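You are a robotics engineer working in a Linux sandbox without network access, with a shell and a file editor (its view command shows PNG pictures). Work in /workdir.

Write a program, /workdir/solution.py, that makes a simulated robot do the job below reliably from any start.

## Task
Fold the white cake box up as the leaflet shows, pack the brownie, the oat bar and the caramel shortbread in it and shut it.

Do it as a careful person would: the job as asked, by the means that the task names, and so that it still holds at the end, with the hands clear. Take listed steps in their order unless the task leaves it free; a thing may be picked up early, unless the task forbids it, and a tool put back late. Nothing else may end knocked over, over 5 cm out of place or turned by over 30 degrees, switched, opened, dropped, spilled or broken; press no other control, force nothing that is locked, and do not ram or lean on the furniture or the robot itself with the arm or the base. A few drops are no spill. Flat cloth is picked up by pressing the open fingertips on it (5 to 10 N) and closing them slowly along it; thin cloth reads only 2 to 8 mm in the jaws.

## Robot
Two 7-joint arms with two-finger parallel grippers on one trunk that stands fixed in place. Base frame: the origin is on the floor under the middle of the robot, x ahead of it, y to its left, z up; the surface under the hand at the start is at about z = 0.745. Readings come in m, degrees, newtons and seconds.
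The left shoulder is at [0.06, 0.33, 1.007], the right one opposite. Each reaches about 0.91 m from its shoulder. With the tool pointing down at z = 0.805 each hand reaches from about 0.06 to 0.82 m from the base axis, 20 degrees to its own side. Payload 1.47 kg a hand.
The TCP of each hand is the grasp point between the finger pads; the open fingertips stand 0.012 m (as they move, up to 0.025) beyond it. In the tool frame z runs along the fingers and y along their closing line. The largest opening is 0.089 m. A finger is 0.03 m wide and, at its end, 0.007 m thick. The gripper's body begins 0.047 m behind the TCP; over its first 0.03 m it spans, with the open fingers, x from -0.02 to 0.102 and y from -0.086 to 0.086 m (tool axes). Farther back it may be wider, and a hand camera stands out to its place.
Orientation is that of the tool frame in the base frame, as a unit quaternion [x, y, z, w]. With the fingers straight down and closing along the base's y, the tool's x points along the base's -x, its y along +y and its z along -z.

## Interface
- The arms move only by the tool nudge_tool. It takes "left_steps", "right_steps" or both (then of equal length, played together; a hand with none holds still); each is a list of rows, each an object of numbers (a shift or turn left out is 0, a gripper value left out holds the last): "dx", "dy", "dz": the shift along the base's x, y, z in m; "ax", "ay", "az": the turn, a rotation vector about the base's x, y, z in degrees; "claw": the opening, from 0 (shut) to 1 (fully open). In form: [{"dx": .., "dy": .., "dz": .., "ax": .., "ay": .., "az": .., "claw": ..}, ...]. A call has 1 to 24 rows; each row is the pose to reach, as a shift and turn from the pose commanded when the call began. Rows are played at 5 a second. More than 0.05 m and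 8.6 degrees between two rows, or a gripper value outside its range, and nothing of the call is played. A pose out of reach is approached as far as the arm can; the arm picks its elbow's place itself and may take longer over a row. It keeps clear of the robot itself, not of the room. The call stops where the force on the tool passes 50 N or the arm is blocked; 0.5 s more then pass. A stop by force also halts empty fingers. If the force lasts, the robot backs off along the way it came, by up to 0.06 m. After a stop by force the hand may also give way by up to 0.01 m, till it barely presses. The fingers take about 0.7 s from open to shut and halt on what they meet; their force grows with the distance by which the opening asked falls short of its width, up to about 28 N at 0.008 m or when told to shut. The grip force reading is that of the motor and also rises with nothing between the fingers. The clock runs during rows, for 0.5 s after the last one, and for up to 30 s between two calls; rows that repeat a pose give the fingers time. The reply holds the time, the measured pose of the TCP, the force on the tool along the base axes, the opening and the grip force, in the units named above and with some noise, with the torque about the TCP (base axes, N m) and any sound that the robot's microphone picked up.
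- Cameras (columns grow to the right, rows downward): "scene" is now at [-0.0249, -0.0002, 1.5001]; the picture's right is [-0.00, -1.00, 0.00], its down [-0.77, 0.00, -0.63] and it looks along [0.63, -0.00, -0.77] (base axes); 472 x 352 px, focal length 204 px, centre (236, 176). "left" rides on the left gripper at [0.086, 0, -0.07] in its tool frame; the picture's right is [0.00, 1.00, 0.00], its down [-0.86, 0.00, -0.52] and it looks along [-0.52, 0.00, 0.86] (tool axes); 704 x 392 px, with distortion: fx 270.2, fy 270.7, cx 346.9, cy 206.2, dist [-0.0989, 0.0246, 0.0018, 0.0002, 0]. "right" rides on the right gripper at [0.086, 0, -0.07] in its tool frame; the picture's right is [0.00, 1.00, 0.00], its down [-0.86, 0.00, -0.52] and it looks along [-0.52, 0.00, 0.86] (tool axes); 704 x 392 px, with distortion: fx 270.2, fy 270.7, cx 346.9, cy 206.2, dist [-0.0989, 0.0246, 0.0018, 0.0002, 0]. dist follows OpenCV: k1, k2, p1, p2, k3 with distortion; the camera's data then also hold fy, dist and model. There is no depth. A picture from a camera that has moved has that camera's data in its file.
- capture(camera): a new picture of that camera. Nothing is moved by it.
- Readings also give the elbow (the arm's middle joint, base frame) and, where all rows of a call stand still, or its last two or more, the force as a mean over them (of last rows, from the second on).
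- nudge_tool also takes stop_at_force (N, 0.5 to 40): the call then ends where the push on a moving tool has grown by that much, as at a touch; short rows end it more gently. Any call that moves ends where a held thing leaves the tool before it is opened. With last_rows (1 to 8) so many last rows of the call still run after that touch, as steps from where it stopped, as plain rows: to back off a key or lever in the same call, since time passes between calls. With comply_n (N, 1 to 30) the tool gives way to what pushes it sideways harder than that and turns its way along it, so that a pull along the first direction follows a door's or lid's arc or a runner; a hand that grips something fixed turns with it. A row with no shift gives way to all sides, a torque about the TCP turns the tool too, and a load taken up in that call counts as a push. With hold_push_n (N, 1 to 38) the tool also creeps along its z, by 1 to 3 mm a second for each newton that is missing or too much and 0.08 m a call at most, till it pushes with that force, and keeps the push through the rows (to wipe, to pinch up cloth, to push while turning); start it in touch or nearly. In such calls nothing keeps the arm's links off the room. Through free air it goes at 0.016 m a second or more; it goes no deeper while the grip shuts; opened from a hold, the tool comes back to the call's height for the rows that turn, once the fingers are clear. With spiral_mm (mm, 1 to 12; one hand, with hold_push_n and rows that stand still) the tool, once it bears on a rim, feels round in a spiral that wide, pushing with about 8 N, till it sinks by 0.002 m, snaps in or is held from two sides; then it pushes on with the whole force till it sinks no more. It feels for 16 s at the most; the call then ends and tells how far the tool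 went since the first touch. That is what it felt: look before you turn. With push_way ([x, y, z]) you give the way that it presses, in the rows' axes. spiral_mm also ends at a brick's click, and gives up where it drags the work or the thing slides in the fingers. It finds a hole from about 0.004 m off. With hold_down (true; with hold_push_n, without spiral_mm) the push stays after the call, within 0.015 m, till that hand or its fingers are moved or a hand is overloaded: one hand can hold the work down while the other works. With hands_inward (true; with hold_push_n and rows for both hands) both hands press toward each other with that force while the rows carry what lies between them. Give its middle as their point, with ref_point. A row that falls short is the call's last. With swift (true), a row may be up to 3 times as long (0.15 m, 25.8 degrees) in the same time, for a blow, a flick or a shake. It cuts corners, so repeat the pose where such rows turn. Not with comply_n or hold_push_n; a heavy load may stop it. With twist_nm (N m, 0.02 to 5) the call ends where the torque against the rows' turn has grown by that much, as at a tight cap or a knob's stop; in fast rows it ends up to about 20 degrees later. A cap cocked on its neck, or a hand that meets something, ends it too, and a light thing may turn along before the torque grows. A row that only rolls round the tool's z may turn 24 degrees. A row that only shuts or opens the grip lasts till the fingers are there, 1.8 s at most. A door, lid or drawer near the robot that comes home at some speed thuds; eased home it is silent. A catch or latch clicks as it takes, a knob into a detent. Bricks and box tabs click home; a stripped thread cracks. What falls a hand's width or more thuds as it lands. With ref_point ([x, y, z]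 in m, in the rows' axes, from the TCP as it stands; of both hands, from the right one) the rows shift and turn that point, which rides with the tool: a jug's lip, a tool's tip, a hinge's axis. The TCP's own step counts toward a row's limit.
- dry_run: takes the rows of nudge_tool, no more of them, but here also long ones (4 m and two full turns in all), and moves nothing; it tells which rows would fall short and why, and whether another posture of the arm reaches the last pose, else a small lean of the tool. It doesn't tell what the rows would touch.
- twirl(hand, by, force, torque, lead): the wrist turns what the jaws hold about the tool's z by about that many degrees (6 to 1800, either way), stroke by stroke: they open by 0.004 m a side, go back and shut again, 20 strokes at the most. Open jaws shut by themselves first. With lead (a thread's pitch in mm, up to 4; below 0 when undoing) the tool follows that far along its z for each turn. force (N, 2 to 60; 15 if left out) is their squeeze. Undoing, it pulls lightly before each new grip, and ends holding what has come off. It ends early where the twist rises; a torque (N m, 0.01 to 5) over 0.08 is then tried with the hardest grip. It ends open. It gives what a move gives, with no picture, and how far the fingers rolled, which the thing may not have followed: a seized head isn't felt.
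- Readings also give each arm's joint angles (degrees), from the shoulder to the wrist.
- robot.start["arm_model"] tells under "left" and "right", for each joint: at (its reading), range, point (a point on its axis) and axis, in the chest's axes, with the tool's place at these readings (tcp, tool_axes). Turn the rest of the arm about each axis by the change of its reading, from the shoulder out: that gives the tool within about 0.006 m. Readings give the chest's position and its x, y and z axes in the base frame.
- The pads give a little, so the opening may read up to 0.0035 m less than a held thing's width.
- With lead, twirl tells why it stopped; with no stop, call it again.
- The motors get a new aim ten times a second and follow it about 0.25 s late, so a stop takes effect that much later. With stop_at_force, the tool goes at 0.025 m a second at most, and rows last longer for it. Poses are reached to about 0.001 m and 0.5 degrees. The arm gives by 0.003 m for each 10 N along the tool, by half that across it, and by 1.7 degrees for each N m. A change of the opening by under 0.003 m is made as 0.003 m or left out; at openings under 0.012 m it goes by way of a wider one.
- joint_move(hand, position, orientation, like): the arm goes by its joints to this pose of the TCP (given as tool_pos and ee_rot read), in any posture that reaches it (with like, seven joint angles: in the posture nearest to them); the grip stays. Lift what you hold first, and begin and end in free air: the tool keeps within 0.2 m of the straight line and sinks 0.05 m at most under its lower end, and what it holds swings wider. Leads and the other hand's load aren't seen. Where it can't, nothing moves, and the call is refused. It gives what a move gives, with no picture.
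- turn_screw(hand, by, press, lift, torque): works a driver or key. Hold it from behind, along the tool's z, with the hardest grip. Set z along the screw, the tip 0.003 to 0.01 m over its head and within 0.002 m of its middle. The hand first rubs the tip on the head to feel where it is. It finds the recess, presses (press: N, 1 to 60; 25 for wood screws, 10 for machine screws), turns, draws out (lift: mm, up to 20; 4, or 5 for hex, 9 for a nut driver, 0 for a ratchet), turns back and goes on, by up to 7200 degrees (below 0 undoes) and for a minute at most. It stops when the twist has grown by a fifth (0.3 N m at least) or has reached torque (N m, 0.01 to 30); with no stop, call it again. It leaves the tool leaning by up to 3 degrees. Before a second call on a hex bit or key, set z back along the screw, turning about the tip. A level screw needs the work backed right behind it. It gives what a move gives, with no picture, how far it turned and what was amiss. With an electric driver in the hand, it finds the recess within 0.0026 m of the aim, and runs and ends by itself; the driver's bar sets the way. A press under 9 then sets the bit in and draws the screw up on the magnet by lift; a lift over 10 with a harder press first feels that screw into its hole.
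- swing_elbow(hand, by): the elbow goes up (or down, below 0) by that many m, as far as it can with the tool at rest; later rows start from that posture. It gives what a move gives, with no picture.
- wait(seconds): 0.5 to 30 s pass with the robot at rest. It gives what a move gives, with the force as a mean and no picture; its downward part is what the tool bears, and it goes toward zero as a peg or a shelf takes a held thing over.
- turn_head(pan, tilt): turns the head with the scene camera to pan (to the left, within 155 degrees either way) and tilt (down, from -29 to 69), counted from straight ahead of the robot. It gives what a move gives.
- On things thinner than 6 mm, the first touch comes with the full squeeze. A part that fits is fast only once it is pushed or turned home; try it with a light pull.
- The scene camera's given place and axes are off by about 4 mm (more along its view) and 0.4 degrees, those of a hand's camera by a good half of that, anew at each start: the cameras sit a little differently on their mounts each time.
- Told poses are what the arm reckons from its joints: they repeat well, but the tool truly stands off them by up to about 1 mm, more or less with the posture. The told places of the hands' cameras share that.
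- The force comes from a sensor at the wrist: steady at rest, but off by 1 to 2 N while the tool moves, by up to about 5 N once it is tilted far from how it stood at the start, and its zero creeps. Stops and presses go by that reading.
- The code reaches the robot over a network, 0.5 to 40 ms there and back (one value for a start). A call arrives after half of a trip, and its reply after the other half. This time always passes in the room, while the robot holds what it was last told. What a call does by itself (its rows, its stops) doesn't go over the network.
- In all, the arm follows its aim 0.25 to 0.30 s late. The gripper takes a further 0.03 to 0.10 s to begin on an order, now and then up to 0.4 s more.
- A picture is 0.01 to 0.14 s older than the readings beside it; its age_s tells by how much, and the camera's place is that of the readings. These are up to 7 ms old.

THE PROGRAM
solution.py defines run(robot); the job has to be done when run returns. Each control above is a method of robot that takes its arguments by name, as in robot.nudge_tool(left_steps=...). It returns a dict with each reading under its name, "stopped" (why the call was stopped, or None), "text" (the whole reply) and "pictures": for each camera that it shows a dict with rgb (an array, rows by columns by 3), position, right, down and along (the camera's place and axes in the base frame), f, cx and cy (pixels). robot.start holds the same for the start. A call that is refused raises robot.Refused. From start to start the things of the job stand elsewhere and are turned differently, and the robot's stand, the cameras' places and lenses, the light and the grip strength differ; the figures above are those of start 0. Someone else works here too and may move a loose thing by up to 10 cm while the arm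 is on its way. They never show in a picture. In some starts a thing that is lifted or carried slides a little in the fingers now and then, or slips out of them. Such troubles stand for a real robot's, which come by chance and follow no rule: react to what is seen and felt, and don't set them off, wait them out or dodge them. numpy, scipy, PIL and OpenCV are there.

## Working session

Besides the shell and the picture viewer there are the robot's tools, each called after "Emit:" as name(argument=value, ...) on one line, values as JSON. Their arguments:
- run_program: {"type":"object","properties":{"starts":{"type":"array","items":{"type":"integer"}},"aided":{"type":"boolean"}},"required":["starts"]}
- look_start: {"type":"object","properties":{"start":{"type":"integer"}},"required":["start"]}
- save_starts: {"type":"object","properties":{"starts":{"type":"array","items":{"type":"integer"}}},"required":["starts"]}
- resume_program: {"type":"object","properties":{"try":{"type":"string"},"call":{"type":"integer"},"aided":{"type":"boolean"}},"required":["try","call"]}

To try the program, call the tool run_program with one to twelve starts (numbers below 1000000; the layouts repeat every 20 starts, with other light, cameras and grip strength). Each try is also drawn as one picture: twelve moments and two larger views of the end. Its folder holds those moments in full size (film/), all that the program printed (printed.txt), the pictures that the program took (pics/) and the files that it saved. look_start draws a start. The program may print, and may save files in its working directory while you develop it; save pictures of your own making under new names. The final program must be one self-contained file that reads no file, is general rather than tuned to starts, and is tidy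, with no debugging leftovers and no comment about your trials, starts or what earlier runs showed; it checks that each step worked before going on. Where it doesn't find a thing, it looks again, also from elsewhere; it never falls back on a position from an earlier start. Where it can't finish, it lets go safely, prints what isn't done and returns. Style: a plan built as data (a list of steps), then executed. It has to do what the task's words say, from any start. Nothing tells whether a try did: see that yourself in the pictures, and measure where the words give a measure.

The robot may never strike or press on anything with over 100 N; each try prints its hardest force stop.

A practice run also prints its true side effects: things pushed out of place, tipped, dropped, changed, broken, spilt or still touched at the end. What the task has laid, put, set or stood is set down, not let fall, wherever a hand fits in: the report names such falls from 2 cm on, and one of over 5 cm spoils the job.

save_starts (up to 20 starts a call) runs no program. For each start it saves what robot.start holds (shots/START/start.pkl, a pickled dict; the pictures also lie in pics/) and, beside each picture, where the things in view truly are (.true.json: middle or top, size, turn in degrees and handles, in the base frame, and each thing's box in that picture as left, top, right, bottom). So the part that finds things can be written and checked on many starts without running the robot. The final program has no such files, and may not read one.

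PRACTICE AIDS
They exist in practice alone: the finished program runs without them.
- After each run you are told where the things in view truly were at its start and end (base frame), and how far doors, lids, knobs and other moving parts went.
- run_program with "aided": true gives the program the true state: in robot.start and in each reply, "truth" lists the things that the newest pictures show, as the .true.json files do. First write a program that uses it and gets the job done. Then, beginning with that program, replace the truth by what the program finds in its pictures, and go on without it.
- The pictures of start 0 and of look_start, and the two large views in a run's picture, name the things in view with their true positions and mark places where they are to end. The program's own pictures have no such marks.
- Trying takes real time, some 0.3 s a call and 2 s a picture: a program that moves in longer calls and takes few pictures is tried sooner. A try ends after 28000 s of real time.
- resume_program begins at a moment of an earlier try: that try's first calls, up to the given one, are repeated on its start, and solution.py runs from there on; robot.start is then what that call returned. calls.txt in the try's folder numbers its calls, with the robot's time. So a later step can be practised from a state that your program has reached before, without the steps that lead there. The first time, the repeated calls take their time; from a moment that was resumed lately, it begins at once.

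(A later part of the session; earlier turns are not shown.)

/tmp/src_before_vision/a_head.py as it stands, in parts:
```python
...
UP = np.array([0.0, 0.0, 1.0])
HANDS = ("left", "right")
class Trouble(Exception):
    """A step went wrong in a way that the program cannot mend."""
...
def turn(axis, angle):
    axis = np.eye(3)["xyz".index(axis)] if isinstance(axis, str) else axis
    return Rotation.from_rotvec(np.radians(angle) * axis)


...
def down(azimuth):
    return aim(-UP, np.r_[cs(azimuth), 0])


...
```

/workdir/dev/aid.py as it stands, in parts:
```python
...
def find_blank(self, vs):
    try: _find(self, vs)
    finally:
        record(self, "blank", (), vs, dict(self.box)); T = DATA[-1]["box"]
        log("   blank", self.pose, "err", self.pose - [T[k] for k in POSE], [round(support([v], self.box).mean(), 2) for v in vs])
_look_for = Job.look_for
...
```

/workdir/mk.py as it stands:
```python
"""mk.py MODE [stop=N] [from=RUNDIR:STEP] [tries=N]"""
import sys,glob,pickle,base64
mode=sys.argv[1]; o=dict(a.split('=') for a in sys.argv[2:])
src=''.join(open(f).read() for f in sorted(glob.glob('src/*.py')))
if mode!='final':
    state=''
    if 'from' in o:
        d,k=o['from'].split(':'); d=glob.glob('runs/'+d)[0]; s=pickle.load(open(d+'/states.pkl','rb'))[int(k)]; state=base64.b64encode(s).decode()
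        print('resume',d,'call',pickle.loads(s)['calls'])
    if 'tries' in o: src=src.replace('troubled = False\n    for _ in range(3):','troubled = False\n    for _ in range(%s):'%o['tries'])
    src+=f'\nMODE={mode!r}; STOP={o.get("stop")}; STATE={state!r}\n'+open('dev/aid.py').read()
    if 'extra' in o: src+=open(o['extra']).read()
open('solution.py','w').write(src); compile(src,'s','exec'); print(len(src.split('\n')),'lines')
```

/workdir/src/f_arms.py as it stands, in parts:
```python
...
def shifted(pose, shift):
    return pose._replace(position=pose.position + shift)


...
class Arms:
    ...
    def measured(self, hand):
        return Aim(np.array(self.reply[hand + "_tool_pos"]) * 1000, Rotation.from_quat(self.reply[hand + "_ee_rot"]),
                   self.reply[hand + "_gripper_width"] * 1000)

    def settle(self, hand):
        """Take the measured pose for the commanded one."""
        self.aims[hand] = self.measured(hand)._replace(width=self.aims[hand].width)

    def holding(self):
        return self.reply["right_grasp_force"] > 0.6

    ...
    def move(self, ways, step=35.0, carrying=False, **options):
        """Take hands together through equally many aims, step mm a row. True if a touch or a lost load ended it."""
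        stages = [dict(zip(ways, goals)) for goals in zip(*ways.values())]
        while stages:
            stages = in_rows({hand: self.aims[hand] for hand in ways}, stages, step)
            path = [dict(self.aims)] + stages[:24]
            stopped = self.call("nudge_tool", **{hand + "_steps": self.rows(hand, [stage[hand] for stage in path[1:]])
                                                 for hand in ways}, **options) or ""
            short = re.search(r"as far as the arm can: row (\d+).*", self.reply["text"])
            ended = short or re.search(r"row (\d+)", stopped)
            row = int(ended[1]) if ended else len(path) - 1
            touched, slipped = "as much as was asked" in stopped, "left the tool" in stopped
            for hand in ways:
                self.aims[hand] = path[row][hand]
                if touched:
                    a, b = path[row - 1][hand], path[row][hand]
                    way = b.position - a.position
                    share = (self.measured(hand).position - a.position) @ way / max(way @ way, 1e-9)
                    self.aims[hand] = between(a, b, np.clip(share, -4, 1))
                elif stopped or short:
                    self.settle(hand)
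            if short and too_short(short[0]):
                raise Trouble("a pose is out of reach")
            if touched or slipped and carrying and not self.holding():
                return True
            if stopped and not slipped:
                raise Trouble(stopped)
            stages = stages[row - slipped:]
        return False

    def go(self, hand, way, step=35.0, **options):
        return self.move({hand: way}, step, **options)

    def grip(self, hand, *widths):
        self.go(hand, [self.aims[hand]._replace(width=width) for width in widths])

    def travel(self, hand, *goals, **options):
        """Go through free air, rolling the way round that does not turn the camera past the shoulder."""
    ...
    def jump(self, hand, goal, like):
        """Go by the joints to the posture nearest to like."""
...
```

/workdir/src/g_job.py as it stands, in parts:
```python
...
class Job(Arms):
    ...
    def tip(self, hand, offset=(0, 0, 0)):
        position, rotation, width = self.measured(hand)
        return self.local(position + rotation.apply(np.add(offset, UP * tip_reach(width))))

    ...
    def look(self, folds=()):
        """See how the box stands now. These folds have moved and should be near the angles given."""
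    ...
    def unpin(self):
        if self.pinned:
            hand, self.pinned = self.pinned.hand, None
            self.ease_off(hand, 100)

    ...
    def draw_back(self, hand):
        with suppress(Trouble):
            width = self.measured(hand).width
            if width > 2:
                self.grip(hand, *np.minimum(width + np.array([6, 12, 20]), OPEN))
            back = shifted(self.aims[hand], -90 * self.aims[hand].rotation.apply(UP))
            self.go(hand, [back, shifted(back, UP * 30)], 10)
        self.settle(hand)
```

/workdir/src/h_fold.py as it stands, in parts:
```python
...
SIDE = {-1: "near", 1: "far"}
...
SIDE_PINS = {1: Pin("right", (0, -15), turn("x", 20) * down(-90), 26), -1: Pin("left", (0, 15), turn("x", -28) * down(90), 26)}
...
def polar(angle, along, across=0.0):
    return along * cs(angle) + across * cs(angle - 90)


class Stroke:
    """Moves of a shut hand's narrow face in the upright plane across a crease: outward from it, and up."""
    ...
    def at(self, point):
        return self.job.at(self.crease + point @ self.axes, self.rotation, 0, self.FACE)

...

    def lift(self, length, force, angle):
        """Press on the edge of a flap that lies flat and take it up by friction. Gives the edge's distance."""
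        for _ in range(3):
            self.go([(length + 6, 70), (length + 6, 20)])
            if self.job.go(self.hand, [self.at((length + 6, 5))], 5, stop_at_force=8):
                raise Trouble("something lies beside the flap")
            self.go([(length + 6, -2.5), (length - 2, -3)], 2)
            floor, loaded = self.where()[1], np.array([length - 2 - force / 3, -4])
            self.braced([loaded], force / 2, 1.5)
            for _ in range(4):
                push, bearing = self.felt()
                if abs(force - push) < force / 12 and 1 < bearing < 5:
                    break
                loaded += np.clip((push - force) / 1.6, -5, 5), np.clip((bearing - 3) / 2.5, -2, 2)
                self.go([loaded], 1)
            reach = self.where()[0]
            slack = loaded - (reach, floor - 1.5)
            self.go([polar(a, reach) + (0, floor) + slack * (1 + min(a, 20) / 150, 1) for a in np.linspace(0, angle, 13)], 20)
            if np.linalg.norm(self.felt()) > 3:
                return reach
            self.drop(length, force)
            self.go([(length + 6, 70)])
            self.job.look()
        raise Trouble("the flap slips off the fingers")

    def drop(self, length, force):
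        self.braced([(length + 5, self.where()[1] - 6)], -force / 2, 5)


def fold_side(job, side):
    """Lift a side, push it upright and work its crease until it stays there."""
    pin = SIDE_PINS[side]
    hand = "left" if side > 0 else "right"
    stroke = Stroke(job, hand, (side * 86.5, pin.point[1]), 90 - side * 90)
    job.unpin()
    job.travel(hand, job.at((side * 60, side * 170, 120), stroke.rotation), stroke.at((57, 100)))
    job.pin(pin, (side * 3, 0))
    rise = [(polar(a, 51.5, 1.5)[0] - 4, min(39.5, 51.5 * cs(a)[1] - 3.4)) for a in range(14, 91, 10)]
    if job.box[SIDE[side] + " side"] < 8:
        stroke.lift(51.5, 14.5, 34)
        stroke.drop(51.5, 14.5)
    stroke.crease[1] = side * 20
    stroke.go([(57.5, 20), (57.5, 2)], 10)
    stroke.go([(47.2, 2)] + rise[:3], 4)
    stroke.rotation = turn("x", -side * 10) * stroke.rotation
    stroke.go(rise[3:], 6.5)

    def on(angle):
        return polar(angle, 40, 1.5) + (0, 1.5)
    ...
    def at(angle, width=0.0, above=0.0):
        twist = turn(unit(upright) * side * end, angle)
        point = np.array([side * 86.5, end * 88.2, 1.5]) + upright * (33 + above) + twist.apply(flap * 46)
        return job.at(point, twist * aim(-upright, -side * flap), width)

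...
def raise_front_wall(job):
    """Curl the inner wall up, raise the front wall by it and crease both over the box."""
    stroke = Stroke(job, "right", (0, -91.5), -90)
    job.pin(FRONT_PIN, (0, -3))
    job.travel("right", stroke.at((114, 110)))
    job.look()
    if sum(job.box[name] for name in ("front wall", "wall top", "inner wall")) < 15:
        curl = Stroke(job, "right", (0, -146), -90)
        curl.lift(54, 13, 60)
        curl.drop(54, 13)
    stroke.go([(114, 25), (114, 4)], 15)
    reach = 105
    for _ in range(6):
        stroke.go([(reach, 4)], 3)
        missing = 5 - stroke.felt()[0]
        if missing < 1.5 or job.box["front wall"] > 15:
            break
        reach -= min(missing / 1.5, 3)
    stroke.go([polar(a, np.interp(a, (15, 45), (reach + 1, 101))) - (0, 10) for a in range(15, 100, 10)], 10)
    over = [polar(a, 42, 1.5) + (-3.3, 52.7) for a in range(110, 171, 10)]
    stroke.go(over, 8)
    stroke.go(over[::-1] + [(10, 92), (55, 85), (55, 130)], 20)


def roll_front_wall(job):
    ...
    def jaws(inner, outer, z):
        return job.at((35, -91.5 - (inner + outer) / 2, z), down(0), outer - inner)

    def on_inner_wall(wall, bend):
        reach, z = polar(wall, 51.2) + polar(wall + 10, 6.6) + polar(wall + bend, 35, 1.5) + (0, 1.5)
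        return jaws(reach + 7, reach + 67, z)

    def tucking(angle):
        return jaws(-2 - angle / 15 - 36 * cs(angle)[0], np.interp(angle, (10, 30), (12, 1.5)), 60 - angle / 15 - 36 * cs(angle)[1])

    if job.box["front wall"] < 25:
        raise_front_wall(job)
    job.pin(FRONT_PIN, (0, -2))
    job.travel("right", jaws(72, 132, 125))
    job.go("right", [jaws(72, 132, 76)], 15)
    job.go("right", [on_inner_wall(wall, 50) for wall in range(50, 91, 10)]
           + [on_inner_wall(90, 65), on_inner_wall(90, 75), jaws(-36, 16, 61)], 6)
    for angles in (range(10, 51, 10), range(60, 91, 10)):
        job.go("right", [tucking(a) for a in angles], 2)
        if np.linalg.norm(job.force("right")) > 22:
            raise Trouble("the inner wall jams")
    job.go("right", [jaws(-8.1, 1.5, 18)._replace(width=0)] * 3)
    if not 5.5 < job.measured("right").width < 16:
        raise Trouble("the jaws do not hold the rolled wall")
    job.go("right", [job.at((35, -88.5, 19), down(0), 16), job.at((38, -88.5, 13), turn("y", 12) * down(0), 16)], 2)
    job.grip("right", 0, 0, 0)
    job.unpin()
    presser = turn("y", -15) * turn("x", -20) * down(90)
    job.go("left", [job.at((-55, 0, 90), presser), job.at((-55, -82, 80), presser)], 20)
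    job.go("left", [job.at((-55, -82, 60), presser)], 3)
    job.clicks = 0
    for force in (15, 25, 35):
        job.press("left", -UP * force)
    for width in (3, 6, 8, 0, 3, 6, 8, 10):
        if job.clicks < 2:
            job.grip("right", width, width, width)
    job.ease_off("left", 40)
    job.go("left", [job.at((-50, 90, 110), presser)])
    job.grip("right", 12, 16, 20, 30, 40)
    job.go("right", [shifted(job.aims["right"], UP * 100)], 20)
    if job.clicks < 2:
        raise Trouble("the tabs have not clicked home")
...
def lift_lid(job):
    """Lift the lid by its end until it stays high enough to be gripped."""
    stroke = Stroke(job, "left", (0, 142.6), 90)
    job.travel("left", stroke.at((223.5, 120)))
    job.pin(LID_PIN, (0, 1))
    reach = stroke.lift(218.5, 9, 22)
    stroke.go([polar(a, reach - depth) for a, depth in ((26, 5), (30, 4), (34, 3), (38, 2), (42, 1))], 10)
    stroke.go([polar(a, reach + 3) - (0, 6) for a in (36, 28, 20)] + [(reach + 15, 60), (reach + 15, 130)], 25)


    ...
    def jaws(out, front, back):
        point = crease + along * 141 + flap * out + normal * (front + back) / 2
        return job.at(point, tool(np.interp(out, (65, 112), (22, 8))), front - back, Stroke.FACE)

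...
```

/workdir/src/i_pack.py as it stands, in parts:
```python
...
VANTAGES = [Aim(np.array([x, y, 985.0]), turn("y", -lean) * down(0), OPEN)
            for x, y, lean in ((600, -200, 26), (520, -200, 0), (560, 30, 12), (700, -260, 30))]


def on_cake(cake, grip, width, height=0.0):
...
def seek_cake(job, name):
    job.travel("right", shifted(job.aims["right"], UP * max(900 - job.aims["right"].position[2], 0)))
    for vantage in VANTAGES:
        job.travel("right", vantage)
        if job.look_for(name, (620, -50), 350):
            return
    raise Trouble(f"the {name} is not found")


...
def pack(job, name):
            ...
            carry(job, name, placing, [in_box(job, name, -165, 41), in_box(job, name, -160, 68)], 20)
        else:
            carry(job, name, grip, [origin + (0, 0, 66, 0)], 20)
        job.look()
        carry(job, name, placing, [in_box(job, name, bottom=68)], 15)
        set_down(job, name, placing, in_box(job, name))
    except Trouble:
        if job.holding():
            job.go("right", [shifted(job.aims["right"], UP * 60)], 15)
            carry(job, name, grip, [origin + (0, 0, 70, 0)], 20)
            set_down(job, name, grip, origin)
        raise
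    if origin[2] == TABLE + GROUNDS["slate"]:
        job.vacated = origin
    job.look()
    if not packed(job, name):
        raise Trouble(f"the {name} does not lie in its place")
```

```bash
cd /workdir; python3 - <<'E'
import re
def sub(f,a,b):
    s=open(f).read(); assert s.count(a)==1,(f,a,s.count(a)); open(f,'w').write(s.replace(a,b))
f='src/f_arms.py'
sub(f,'''                elif stopped or short:
                    self.settle(hand)
            if short''','''                elif stopped or short:
                    self.settle(hand)
            for hand in HANDS:
                held = self.aims[hand]
                given = np.linalg.norm(held.position - self.measured(hand).position)
                if given > 5 + np.linalg.norm(self.reply[hand + "_force"]) or stopped and not touched:
                    self.settle(hand)
                    if slipped and given > 3:
                        self.go(hand, [held], 5)
            if short''')
f='src/h_fold.py'
sub(f,'''    job.go("right", [jaws(-8.1, 1.5, 18)._replace(width=0)] * 3)
    if not 5.5 < job.measured("right").width < 16:
        raise Trouble("the jaws do not hold the rolled wall")
    job.go("right", [job.at((35, -88.5, 19), down(0), 16), job.at((38, -88.5, 13), turn("y", 12) * down(0), 16)], 2)
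    job.grip("right", 0, 0, 0)
    job.unpin()
''','''    job.go("right", [jaws(-8.1, 1.5, 18)._replace(width=0)] * 3)
    for _ in range(3):
        opening = max(job.measured("right").width + 3, 16)
        job.go("right", [job.at((35, -88.5, 19), down(0), opening), pinching(opening)], 2)
        job.grip("right", 0, 0, 0)
        if 7 < job.measured("right").width < 11.5:
            break
    else:
        raise Trouble("the jaws do not hold the rolled wall")
    job.box["y"] += job.tip("right")[1] + 88.7
    job.go("right", [pinching(16)._replace(width=0)], 2)
    job.unpin()
''')
sub(f,'''    if job.box["front wall"] < 25:
        raise_front_wall(job)
''','''    def pinching(width):
        return job.at((38, -88.5, 13), turn("y", 12) * down(0), width)

    if job.box["front wall"] < 25:
        raise_front_wall(job)
''')
sub(f,'''    def lift(self, length, force, angle):
        """Press on the edge of a flap that lies flat and take it up by friction. Gives the edge's distance."""
''','''    def lift(self, flap, length, force, angle):
        """Press on a flat flap's edge and take it up by friction. Gives the edge's distance, or None if it is up and free."""
''')
sub(f,'''            self.job.look()
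        raise Trouble("the flap slips off the fingers")''','''            self.job.look({flap: angle / 4})
            if self.job.box[flap] > 8:
                return None
        raise Trouble(f"the {flap} slips off the fingers")''')
sub(f,'''raise Trouble("something lies beside the flap")''','''raise Trouble(f"something lies beside the {flap}")''')
sub(f,'''    if job.box[SIDE[side] + " side"] < 8:
        stroke.lift(51.5, 14.5, 34)
        stroke.drop(51.5, 14.5)''','''    if job.box[flap] < 8 and stroke.lift(flap, 51.5, 14.5, 34):
        stroke.drop(51.5, 14.5)''')
sub(f,'''    pin = SIDE_PINS[side]
    hand =''','''    pin, flap = SIDE_PINS[side], SIDE[side] + " side"
    hand =''')
sub(f,'''    if sum(job.box[name] for name in ("front wall", "wall top", "inner wall")) < 15:
        curl = Stroke(job, "right", (0, -146), -90)
        curl.lift(54, 13, 60)
        curl.drop(54, 13)''','''    curl = Stroke(job, "right", (0, -146), -90)
    if sum(job.box[name] for name in ("front wall", "wall top", "inner wall")) < 15 and curl.lift("inner wall", 54, 13, 60):
        curl.drop(54, 13)''')
sub(f,'''    reach = stroke.lift(218.5, 9, 22)
    stroke.go([polar(a, reach - depth) for a, depth in ((26, 5), (30, 4), (34, 3), (38, 2), (42, 1))], 10)
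    stroke.go([polar(a, reach + 3) - (0, 6) for a in (36, 28, 20)] + [(reach + 15, 60), (reach + 15, 130)], 25)''',
'''    reach = job.box["lid"] < 8 and stroke.lift("lid", 218.5, 9, 22)
    if reach:
        stroke.go([polar(a, reach - depth) for a, depth in ((26, 5), (30, 4), (34, 3), (38, 2), (42, 1))], 10)
        stroke.go([polar(a, reach + 3) - (0, 6) for a in (36, 28, 20)] + [(reach + 15, 60), (reach + 15, 130)], 25)''')
f='src/g_job.py'
sub(f,'''            width = self.measured(hand).width
            if width > 2:''','''            width = self.measured(hand).width
            if hand == "right" and width > 35 and self.holding():
                self.go(hand, [shifted(self.aims[hand], UP * (8 - self.tip(hand)[2]))], 5, stop_at_force=5)
            if width > 2:''')
f='src/i_pack.py'
sub(f,'''        job.travel("right", vantage)
''','''        job.travel("right", vantage)
        if abs(job.reply["right_joint angles"][0]) > 65:
            job.jump("right", vantage, ELBOW_UP)
''')
sub(f,'''(700, -260, 30))]
''','''(700, -260, 30))]
ELBOW_UP = [15, 5, 0, 120, 0, 40, 20]
''')
sub(f,'''            job.go("right", [shifted(job.aims["right"], UP * 60)], 15)
            carry''','''            job.go("right", [shifted(job.aims["right"], UP * max(85 - job.tip("right")[2], 0))], 15)
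            carry''')
E
./lg.sh 065_start66 17 60 170;  ./lg.sh 065_start66 18 70 170 | head -40
```

```text
== 17 pack the oat bar (after call 372)
 373 632s R [-40.9 25.3 135.9] F[-0.7 0.2 -0.1] w71.1/0 j7=58
 374 636s R [140.6 -353.6 227.9] F[-0.8 0. -0.1] w87.1/0 j7=24
 cake oat bar [740. -218. 753. 102.] true [742. -217. 753. -77. 0.] True
 look [460.3 151.2 0.7] err [0.1 -0.7 0.2] 0.90 0.4s
 379 640s R [275.3 -372. 87.5] F[-0.8 -0.2 -0.1] w61.2/0 j7=84 |[0 1 1] t0
 cake oat bar [741. -217. 753. 103.] true [742. -217. 753. -77. 0.] True
 381 641s R [276.1 -371. 49.7] F[-0.6 0.1 0.4] w61.2/0 j7=82 |[0 1 1] t0
 382 643s R [276. -371.6 17. ] F[-0.6 -0.2 0. ] w61.2/0 j7=82 |[0 1 1] t0
 383 644s R [276. -371.6 14.9] F[-0.6 -0.1 0.1] w49.3/0 j7=82 |[0 1 1] t0
 384 646s R [276.1 -371.6 14.5] F[-0.4 -0.1 0.6] w44.1/3 j7=82 |[0 1 1] t0
 385 648s R [275.7 -371.8 47.3] F[-0.4 0.2 -0.8] w44.1/3 j7=82 |[0 1 1] t0
 386 650s R [164.9 -282.6 48.1] F[-0.5 0.1 -0.2] w42.3/0 j7=61 |[0 1 1] t0 stopped in row 8 (right hand): the held thing left the tool; the commanded pose is now the meas
!!!! pack the oat bar: the oat bar has slipped out of the fingers
 387 651s R [164.9 -282.5 51.3] F[-0.6 -0.1 -0.2] w61.9/0 j7=61 |[0 1 1] t0
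 388 654s R [164.8 -282.3 170.8] F[-0.2 0.2 -0.3] w61.9/0 j7=62 |[0 1 1] t0
 look [460.8 151.3 0.8] err [0.4 -0.7 0.3] 0.88 0.3s
 392 655s R [163.9 -282.6 171. ] F[-0.3 -0.1 -0.1] w61.9/0 j7=62 |[-1 1 1] t0
 393 657s R [139.3 -353. 229.5] F[-0.7 0. -0.1] w88.9/0 j7=24 |[-1 1 1] t0
 cake oat bar [669. -160. 745. 125.] true [670. -161. 745. -56. 8.] True
 look [460.3 151.4 0.7] err [0.1 -0.5 0.2] 0.90 0.3s
 398 660s R [205.3 -313.6 80.9] F[-0.7 0. 0.4] w61.2/0 j7=68 |[0 1 1] t0
 cake oat bar [668. -159. 745. 124.] true [670. -161. 745. -56. 8.] True
 400 662s R [204. -313.2 42.1] F[-0.5 -0.3 0.3] w61.2/0 j7=69 |[0 1 1] t0
 401 663s R [203.8 -313.1 9.2] F[-0.5 0.1 -0.2] w61.2/0 j7=69 |[0 1 1] t0
 402 665s R [203.8 -313.1 8.4] F[-0.3 0.1 0. ] w49.3/0 j7=69 |[0 1 1] t0
 403 666s R [203.7 -313.1 8.3] F[-0.7 -0.5 1.6] w44.4/4 j7=69 |[0 1 1] t0
 404 668s R [203.7 -313.1 40. ] F[-0.6 0. -1.1] w44.1/3 j7=69 |[0 1 1] t0
 405 671s R [17.4 -160. 75.1] F[-0.7 0.3 -0.6] w44.1/4 j7=39 |[0 1 1] t0
 look [460.5 151.1 0.8] err [0.2 -0.8 0.2] 0.89 0.3s
 409 674s R [17.9 -30.4 75. ] F[-0.5 0. -0.7] w44.1/4 j7=50 |[0 1 1] t0
 410 675s R [18.1 -30.5 42.6] F[-0.6 0.2 -0.9] w44.1/4 j7=51 |[0 1 1] t0
 411 678s R [18.4 -30.1 10.4] F[-0.3 0.2 0.2] w44.1/3 j7=51 |[0 1 1] t0
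 412 679s R [18.2 -30.2 11. ] F[-0.5 0. 0. ] w52.2/0 j7=51 |[0 1 1] t0
 413 680s R [17.9 -30.3 41.5] F[-0.6 0.3 -0.3] w52.2/0 j7=51 |[0 1 1] t0
 414 681s R [17.6 -30.2 103. ] F[-0.5 0.2 -0.3] w60.9/0 j7=50 |[0 1 1] t0
 cake oat bar [483.9 119.4 748. 0. ] true [482. 121. 748. 0. 0.] True
 look [459.6 151.8 0.6] err [-0.8 -0.2 0.1] 0.90 0.3s
== 18 pack the caramel shortbread (after call 418)
 419 682s R [18.5 -31.3 134.3] F[-0.6 -0.1 -0.5] w60.9/0 j7=50
 420 685s R [142.2 -353. 228.5] F[-0.9 0.1 -0.2] w86.8/0 j7=23
 cake caramel shortbread [827. -194. 753. 107.] true [828. -193. 753. -72. 0.] True
 look [460.4 151.4 0.7] err [0.1 -0.5 0.2] 0.90 0.3s
 425 688s R [360.4 -350.6 96. ] F[-0.7 0.6 -0.2] w86.8/0 j7=-9 |[0 1 1] t0
 cake caramel shortbread [829. -194. 753. 108.] true [828. -193. 753. -72. 0.] True
 427 690s R [362.6 -351. 57.9] F[-1. 0. 0.] w86.8/0 j7=-10 |[0 1 1] t0
 428 692s R [362.5 -351. 25.5] F[-0.9 0.1 0.1] w86.8/0 j7=-10 |[0 1 1] t0
 429 694s R [363.8 -350.6 21.7] F[-0.9 0.1 0.1] w75.6/0 j7=-10 |[0 1 1] t0
 430 695s R [364.2 -350.3 20.8] F[-1.2 0.2 0.7] w71.7/4 j7=-10 |[0 1 1] t0
 431 697s R [364.1 -350.8 53.6] F[-0.9 0. -0.6] w71.7/4 j7=-10 |[0 1 1] t0
 432 700s R [185.8 -399.1 53.2] F[-1. 0.2 -0.3] w71.7/4 j7=-16 |[0 1 1] t0
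 433 702s R [186.4 -399.1 20.8] F[-0.3 0.2 0.3] w71.7/4 j7=-16 |[0 1 1] t0
 434 704s R [185.5 -399.5 22.5] F[-0.9 -0.1 0.3] w78.4/0 j7=-16 |[0 1 1] t0
 435 705s R [185.6 -399.6 52.4] F[-0.8 0.1 -0.1] w78.4/0 j7=-16 |[0 1 1] t0
 436 706s R [183.9 -399.7 115.9] F[-0.7 0.2 0. ] w88.6/0 j7=-15 |[0 1 1] t0
 cake caramel shortbread [653. -246. 753. 108.] true [652. -245. 753. -72. 0.] True
 438 709s R [187.9 -400.1 88.6] F[-0.7 0.3 0. ] w57.7/0 j7=76 |[0 1 1] t0
 cake caramel shortbread [651. -246. 753. 108.] true [652. -245. 753. -72. 0.] True
 440 711s R [185.3 -400.2 49.7] F[-0.7 0. 0.3] w57.7/0 j7=75 |[0 1 1] t0
 441 712s R [185.2 -400.2 17.5] F[-0.5 -0.1 0.1] w57.7/0 j7=75 |[0 1 1] t0
 442 714s R [185.2 -400.2 15.6] F[-0.3 -0.1 -0.2] w45.5/0 j7=75 |[0 1 1] t0
 443 716s R [185.3 -400.2 15.4] F[-0.3 -0.1 0.6] w41.6/4 j7=75 |[0 1 1] t0
 444 717s R [185.1 -400.4 48.2] F[-0.6 0.2 -1. ] w41.6/4 j7=75 |[0 1 1] t0
 445 719s R [126.2 -310. 48.1] F[-0.6 0.1 -0.2] w39.5/0 j7=29 |[0 1 1] t0 stopped in row 10 (right hand): the held thing left the tool; the commanded pose is now the meas
!!!! pack the caramel shortbread: the caramel shortbread has slipped out of the fingers
 446 721s R [126.1 -310. 51. ] F[-0.6 0.1 -0.2] w59.2/0 j7=29 |[0 1 1] t0
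 447 724s R [126.1 -309.5 171. ] F[-0.5 -0.2 -0.1] w59.2/0 j7=28 |[0 1 1] t0
 look [459.7 151.1 0.6] err [-0.5 -0.8 0.1] 0.89 0.3s
 451 725s R [127.3 -309.1 170.8] F[-0.5 -0.1 -0.1] w59.2/0 j7=28 |[0 1 1] t0
 452 726s R [141.1 -352.9 228. ] F[-0.9 -0.1 0. ] w88.9/0 j7=24 |[0 1 1] t0
 cake caramel shortbread [610. -180. 745. 150.] true [611. -180. 745. -30. 10.] True
 look [460.4 151.6 0.7] err [0.2 -0.3 0.3] 0.90 0.3s
 457 728s R [145.4 -332.9 79. ] F[-0.5 0.3 -0.2] w57.7/0 j7=46
 cake caramel shortbread [607. -178. 745. 152.] true [611. -180. 745. -30. 10.] True
 459 730s R [142.6 -331.7 40.9] F[-0.6 0. -0.1] w57.7/0 j7=44
 460 732s R [142.5 -331.6 9.5] F[-0.1 -0.1 0.2] w57.7/0 j7=44
 461 733s R [142.5 -332. 7.9] F[-0.6 -0.5 0.9] w45.5/0 j7=44
 462 734s R [142.6 -332.3 8. ] F[-1.3 -1.1 2.7] w43.7/7 j7=44
```

View /workdir/runs/065_start66/film.png

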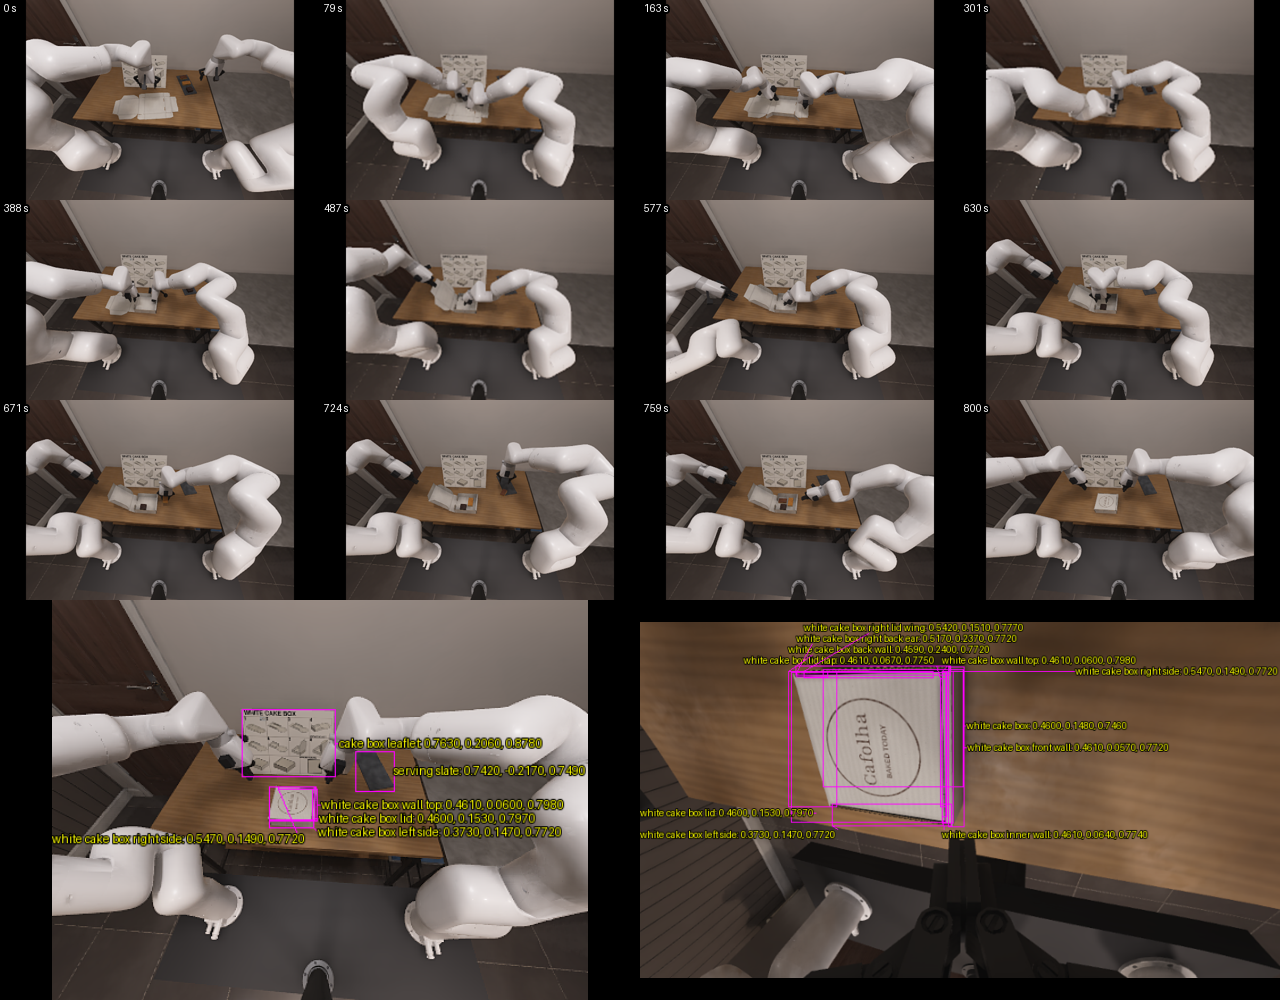

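```bash
cd /workdir; sed -i 's/\[round(support(\[v\], self.box).mean(), 2) for v in vs\]/[round(np.r_[support([v], self.box), 0].mean(), 2) for v in vs]/' dev/aid.py; python3 mk.py vision; python3 mock.py 470 150 2>&1 | tail -22
```

```text
1537 lines
fold the near back ear in                t= 566 low=   2 stretch= 540 gap= 111
   trouble the base cannot be held down
fold the far back ear in                 t= 638 low=   2 stretch= 540 gap= 111
   trouble the base cannot be held down
lift the lid                             t= 726 low= -71 stretch= 515 gap= 186
   trouble the base cannot be held down
raise the back wall                      t= 813 low= -74 stretch= 488 gap= 269
   trouble the base cannot be held down
fold the far wing                        t= 898 low= -69 stretch= 488 gap= 270
   trouble the base cannot be held down
fold the near wing                       t= 986 low= -75 stretch= 488 gap= 270
   trouble the base cannot be held down
fold the tuck                            t=1072 low= -72 stretch= 488 gap= 270
    set brownie [430. 176. 748.   0.]
pack the brownie                         t=1148 low=  30 stretch= 627 gap= 225
    set oat bar [488. 120. 748.   0.]
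pack the oat bar                         t=1238 low=  80 stretch= 622 gap= 212
    set caramel shortbread [ 742. -217.  753.  -72.]
    set caramel shortbread [500. 188. 748.  90.]
pack the caramel shortbread              t=1314 low=  73 stretch= 622 gap= 198
   trouble the tuck does not go in
shut the lid                             t=1374 low=  29 stretch= 596 gap= 136
```

Emit:
run_program(starts=[69,71,72,73,75,76,78,79,64,67,77], aided=true)

```text
start 69: the program ran to its end; ended at 827 s after 499 calls; force stops 0; side effects: none; picture: runs/066_start69/film.png
truly, at the start (base frame, m): white cake box middle [0.45, 0.085, 0.746], turned 1.0 degrees; brownie middle [0.52, -0.225, 0.765], turned -96.0 degrees; white cake box inside top [0.45, 0.087, 0.748], turned 1.0 degrees; oat bar middle [0.609, -0.241, 0.764], turned -103.0 degrees; caramel shortbread middle [0.697, -0.258, 0.764], turned -98.0 degrees; white cake box back wall middle [0.448, 0.202, 0.746], turned to -0.0 degrees (shut 90.0, open 0.0); white cake box left side middle [0.338, 0.083, 0.746], turned to -0.0 degrees (shut 90.0, open 0.0); white cake box right side middle [0.563, 0.087, 0.746], turned to 0.0 degrees (shut 90.0, open 0.0); white cake box left back ear middle [0.336, 0.2, 0.746], turned to 0.0 degrees (shut 90.0, open 0.0); white cake box right back ear middle [0.56, 0.204, 0.746], turned to 0.0 degrees (shut 90.0, open 0.0); white cake box front wall middle [0.453, -0.032, 0.746], turned to -0.0 degrees (shut 90.0, open 0.0); white cake box wall top middle [0.453, -0.061, 0.746], turned to -0.0 degrees (shut 90.0, open 0.0); white cake box left front ear middle [0.341, -0.035, 0.746], turned to -0.0 degrees (shut 90.0, open 0.0); white cake box lid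 middle [0.446, 0.314, 0.746], turned to 0.0 degrees (shut 90.0, open 0.0); white cake box right front ear middle [0.565, -0.03, 0.746], turned to -0.0 degrees (shut 90.0, open 0.0); white cake box inner wall middle [0.454, -0.09, 0.746], turned to 0.0 degrees (shut 90.0, open 0.0)
truly, at the end (base frame, m): white cake box middle [0.489, 0.142, 0.746], turned -1.0 degrees; white cake box wall top middle [0.488, 0.054, 0.798], turned to 78.9 degrees (shut 90.0, open 0.0); white cake box front wall middle [0.488, 0.05, 0.772], turned to 89.6 degrees (shut 90.0, open 0.0); white cake box inner wall middle [0.488, 0.057, 0.774], turned to 100.1 degrees (shut 90.0, open 0.0); white cake box lid flap middle [0.488, 0.062, 0.775], turned to 87.5 degrees (shut 90.0, open 0.0); white cake box back wall middle [0.49, 0.234, 0.772], turned to 88.3 degrees (shut 90.0, open 0.0); white cake box right front ear middle [0.546, 0.053, 0.772], turned to 89.6 degrees (shut 90.0, open 0.0); white cake box right back ear middle [0.548, 0.23, 0.772], turned to 89.5 degrees (shut 90.0, open 0.0); white cake box lid middle [0.489, 0.149, 0.797], turned to 92.4 degrees (shut 90.0, open 0.0); white cake box left lid wing middle [0.407, 0.146, 0.777], turned to 90.6 degrees (shut 90.0, open 0.0); white cake box right lid wing middle [0.571, 0.145, 0.777], turned to 90.5 degrees (shut 90.0, open 0.0); white cake box right side middle [0.576, 0.141, 0.772], turned to 89.3 degrees (shut 90.0, open 0.0); white cake box left side middle [0.402, 0.143, 0.772], turned to 89.3 degrees (shut 90.0, open 0.0); serving slate middle [0.609, -0.241, 0.749], turned -100.0 degrees; cake box leaflet middle [0.843, 0.228, 0.878], turned -88.0 degrees
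truly, parts that move: white cake box back wall turns from 90 (shut) to 0 (open) degrees: -0 at the start, -0.3 to 90.5 on the way, 88.3 at the end; white cake box left side turns from 90 (shut) to 0 (open) degrees: -0 at the start, -0 to 161.2 on the way, 89.3 at the end; white cake box right side turns from 90 (shut) to 0 (open) degrees: 0 at the start, 0 to 160.6 on the way, 89.3 at the end; white cake box left back ear turns from 90 (shut) to 0 (open) degrees: 0 at the start, -78.5 to 149.2 on the way, 90 at the end; white cake box right back ear turns from 90 (shut) to 0 (open) degrees: 0 at the start, -76.5 to 131.1 on the way, 89.5 at the end; white cake box front wall turns from 90 (shut) to 0 (open) degrees: -0 at the start, -0.1 to 90.5 on the way, 89.6 at the end; white cake box wall top turns from 90 (shut) to 0 (open) degrees: -0 at the start, -0 to 81.3 on the way, 78.9 at the end; white cake box left front ear turns from 90 (shut) to 0 (open) degrees: -0 at the start, -78.6 to 157.9 on the way, 89.6 at the end
raise the front wall: the front wall stands at 0 degrees
fold the far back ear in: the far back ear stands at 84 degrees
fold the far wing: the far wing stands at 26 degrees
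END None

start 71: the program ran to its end; ended at 916 s after 535 calls; force stops 0; side effects: cake box lid is still touched; picture: runs/066_start71/film.png
truly, at the start (base frame, m): white cake box middle [0.521, 0.221, 0.746], turned -7.0 degrees; brownie middle [0.682, -0.188, 0.765], turned 55.0 degrees; white cake box inside top [0.521, 0.222, 0.748], turned -7.0 degrees; oat bar middle [0.611, -0.132, 0.764], turned 48.0 degrees; caramel shortbread middle [0.541, -0.075, 0.764], turned 53.0 degrees; white cake box left front ear middle [0.395, 0.119, 0.746], turned to -0.0 degrees (shut 90.0, open 0.0); white cake box left side middle [0.41, 0.235, 0.746], turned to 0.0 degrees (shut 90.0, open 0.0); white cake box front wall middle [0.506, 0.104, 0.746], turned to -0.0 degrees (shut 90.0, open 0.0); white cake box wall top middle [0.502, 0.076, 0.746], turned to -0.0 degrees (shut 90.0, open 0.0); white cake box inner wall middle [0.499, 0.048, 0.746], turned to 0.0 degrees (shut 90.0, open 0.0); white cake box left back ear middle [0.425, 0.351, 0.746], turned to 0.0 degrees (shut 90.0, open 0.0); white cake box right front ear middle [0.617, 0.09, 0.746], turned to -0.0 degrees (shut 90.0, open 0.0); white cake box back wall middle [0.536, 0.337, 0.746], turned to -0.0 degrees (shut 90.0, open 0.0); white cake box right side middle [0.632, 0.206, 0.746], turned to 0.0 degrees (shut 90.0, open 0.0); serving slate middle [0.611, -0.132, 0.749], turned 51.0 degrees; white cake box right back ear middle [0.647, 0.322, 0.746], turned to 0.0 degrees (shut 90.0, open 0.0)
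truly, at the end (base frame, m): white cake box middle [0.47, 0.167, 0.746], turned 6.0 degrees; brownie middle [0.428, 0.191, 0.76], turned 6.0 degrees; white cake box inside top [0.47, 0.169, 0.748], turned 6.0 degrees; oat bar middle [0.49, 0.141, 0.759], turned 6.0 degrees; caramel shortbread middle [0.499, 0.21, 0.759], turned 96.0 degrees; white cake box lid flap middle [0.46, 0.262, 0.979], turned to 48.7 degrees (shut 90.0, open 0.0); white cake box lid middle [0.458, 0.279, 0.879], turned to 25.5 degrees (shut 90.0, open 0.0); white cake box left lid wing middle [0.379, 0.25, 0.883], turned to 90.2 degrees (shut 90.0, open 0.0); white cake box right lid wing middle [0.553, 0.273, 0.883], turned to 54.2 degrees (shut 90.0, open 0.0); white cake box wall top middle [0.48, 0.079, 0.798], turned to 77.8 degrees (shut 90.0, open 0.0); white cake box front wall middle [0.48, 0.076, 0.772], turned to 89.6 degrees (shut 90.0, open 0.0); white cake box inner wall middle [0.479, 0.083, 0.774], turned to 101.2 degrees (shut 90.0, open 0.0); white cake box right front ear middle [0.537, 0.086, 0.773], turned to 89.9 degrees (shut 90.0, open 0.0); white cake box back wall middle [0.459, 0.269, 0.77], turned to 65.1 degrees (shut 90.0, open 0.0); white cake box right back ear middle [0.519, 0.263, 0.773], turned to 87.4 degrees (shut 90.0, open 0.0); white cake box left back ear middle [0.403, 0.25, 0.773], turned to 87.5 degrees (shut 90.0, open 0.0)
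truly, parts that move: white cake box left front ear turns from 90 (shut) to 0 (open) degrees: -0 at the start, -78.2 to 154.7 on the way, 89.6 at the end; white cake box left side turns from 90 (shut) to 0 (open) degrees: 0 at the start, -0.7 to 161.1 on the way, 88.6 at the end; white cake box front wall turns from 90 (shut) to 0 (open) degrees: -0 at the start, -0.1 to 90.6 on the way, 89.6 at the end; white cake box wall top turns from 90 (shut) to 0 (open) degrees: -0 at the start, -0 to 80.6 on the way, 77.8 at the end; white cake box inner wall turns from 90 (shut) to 0 (open) degrees: 0 at the start, 0 to 126.2 on the way, 101.2 at the end; white cake box left back ear turns from 90 (shut) to 0 (open) degrees: 0 at the start, -78.1 to 157.2 on the way, 87.5 at the end; white cake box right front ear turns from 90 (shut) to 0 (open) degrees: -0 at the start, -77.2 to 90.7 on the way, 89.9 at the end; white cake box back wall turns from 90 (shut) to 0 (open) degrees: -0 at the start, -0.8 to 90.5 on the way, 65.1 at the end
fold the far side up: the far side stands at 15 degrees
fold the far wing: the far wing stands at 36 degrees
shut the lid: the lid's wings jam
shut the lid: the lid's wings jam
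shut the lid: the lid's wings jam
FAILED 19 shut the lid

start 72: the program ran to its end; ended at 755 s after 467 calls; force stops 0; side effects: none; picture: runs/066_start72/film.png
truly, at the start (base frame, m): white cake box middle [0.493, 0.122, 0.746], turned 7.0 degrees; brownie middle [0.394, -0.374, 0.765], turned -8.0 degrees; white cake box inside top [0.493, 0.124, 0.748], turned 7.0 degrees; oat bar middle [0.412, -0.286, 0.764], turned -15.0 degrees; caramel shortbread middle [0.43, -0.198, 0.764], turned -10.0 degrees; white cake box front wall middle [0.508, 0.006, 0.746], turned to -0.0 degrees (shut 90.0, open 0.0); white cake box wall top middle [0.512, -0.023, 0.746], turned to -0.0 degrees (shut 90.0, open 0.0); white cake box left front ear middle [0.397, -0.009, 0.746], turned to -0.0 degrees (shut 90.0, open 0.0); white cake box inner wall middle [0.515, -0.051, 0.746], turned to 0.0 degrees (shut 90.0, open 0.0); serving slate middle [0.412, -0.286, 0.749], turned -12.0 degrees; white cake box left side middle [0.382, 0.108, 0.746], turned to 0.0 degrees (shut 90.0, open 0.0); white cake box right front ear middle [0.619, 0.019, 0.746], turned to -0.0 degrees (shut 90.0, open 0.0); white cake box right side middle [0.605, 0.136, 0.746], turned to 0.0 degrees (shut 90.0, open 0.0); white cake box back wall middle [0.479, 0.238, 0.746], turned to -0.0 degrees (shut 90.0, open 0.0); white cake box left back ear middle [0.368, 0.224, 0.746], turned to 0.0 degrees (shut 90.0, open 0.0); white cake box right back ear middle [0.59, 0.252, 0.746], turned to 0.0 degrees (shut 90.0, open 0.0)
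truly, at the end (base frame, m): white cake box middle [0.435, 0.15, 0.746], turned 2.0 degrees; white cake box wall top middle [0.438, 0.061, 0.798], turned to 79.4 degrees (shut 90.0, open 0.0); white cake box lid flap middle [0.438, 0.068, 0.777], turned to 90.4 degrees (shut 90.0, open 0.0); white cake box front wall middle [0.438, 0.058, 0.772], turned to 89.5 degrees (shut 90.0, open 0.0); white cake box back wall middle [0.432, 0.241, 0.772], turned to 90.0 degrees (shut 90.0, open 0.0); white cake box inner wall middle [0.438, 0.065, 0.774], turned to 99.7 degrees (shut 90.0, open 0.0); white cake box right front ear middle [0.496, 0.063, 0.772], turned to 89.6 degrees (shut 90.0, open 0.0); white cake box right back ear middle [0.49, 0.24, 0.772], turned to 89.6 degrees (shut 90.0, open 0.0); white cake box lid middle [0.435, 0.155, 0.798], turned to 89.7 degrees (shut 90.0, open 0.0); white cake box left lid wing middle [0.353, 0.148, 0.778], turned to 90.6 degrees (shut 90.0, open 0.0); white cake box right lid wing middle [0.517, 0.154, 0.778], turned to 90.1 degrees (shut 90.0, open 0.0); white cake box right side middle [0.522, 0.153, 0.772], turned to 89.2 degrees (shut 90.0, open 0.0); white cake box left side middle [0.348, 0.147, 0.772], turned to 89.2 degrees (shut 90.0, open 0.0); cake box leaflet middle [0.736, 0.197, 0.878], turned -87.0 degrees; serving slate middle [0.412, -0.286, 0.749], turned -12.0 degrees
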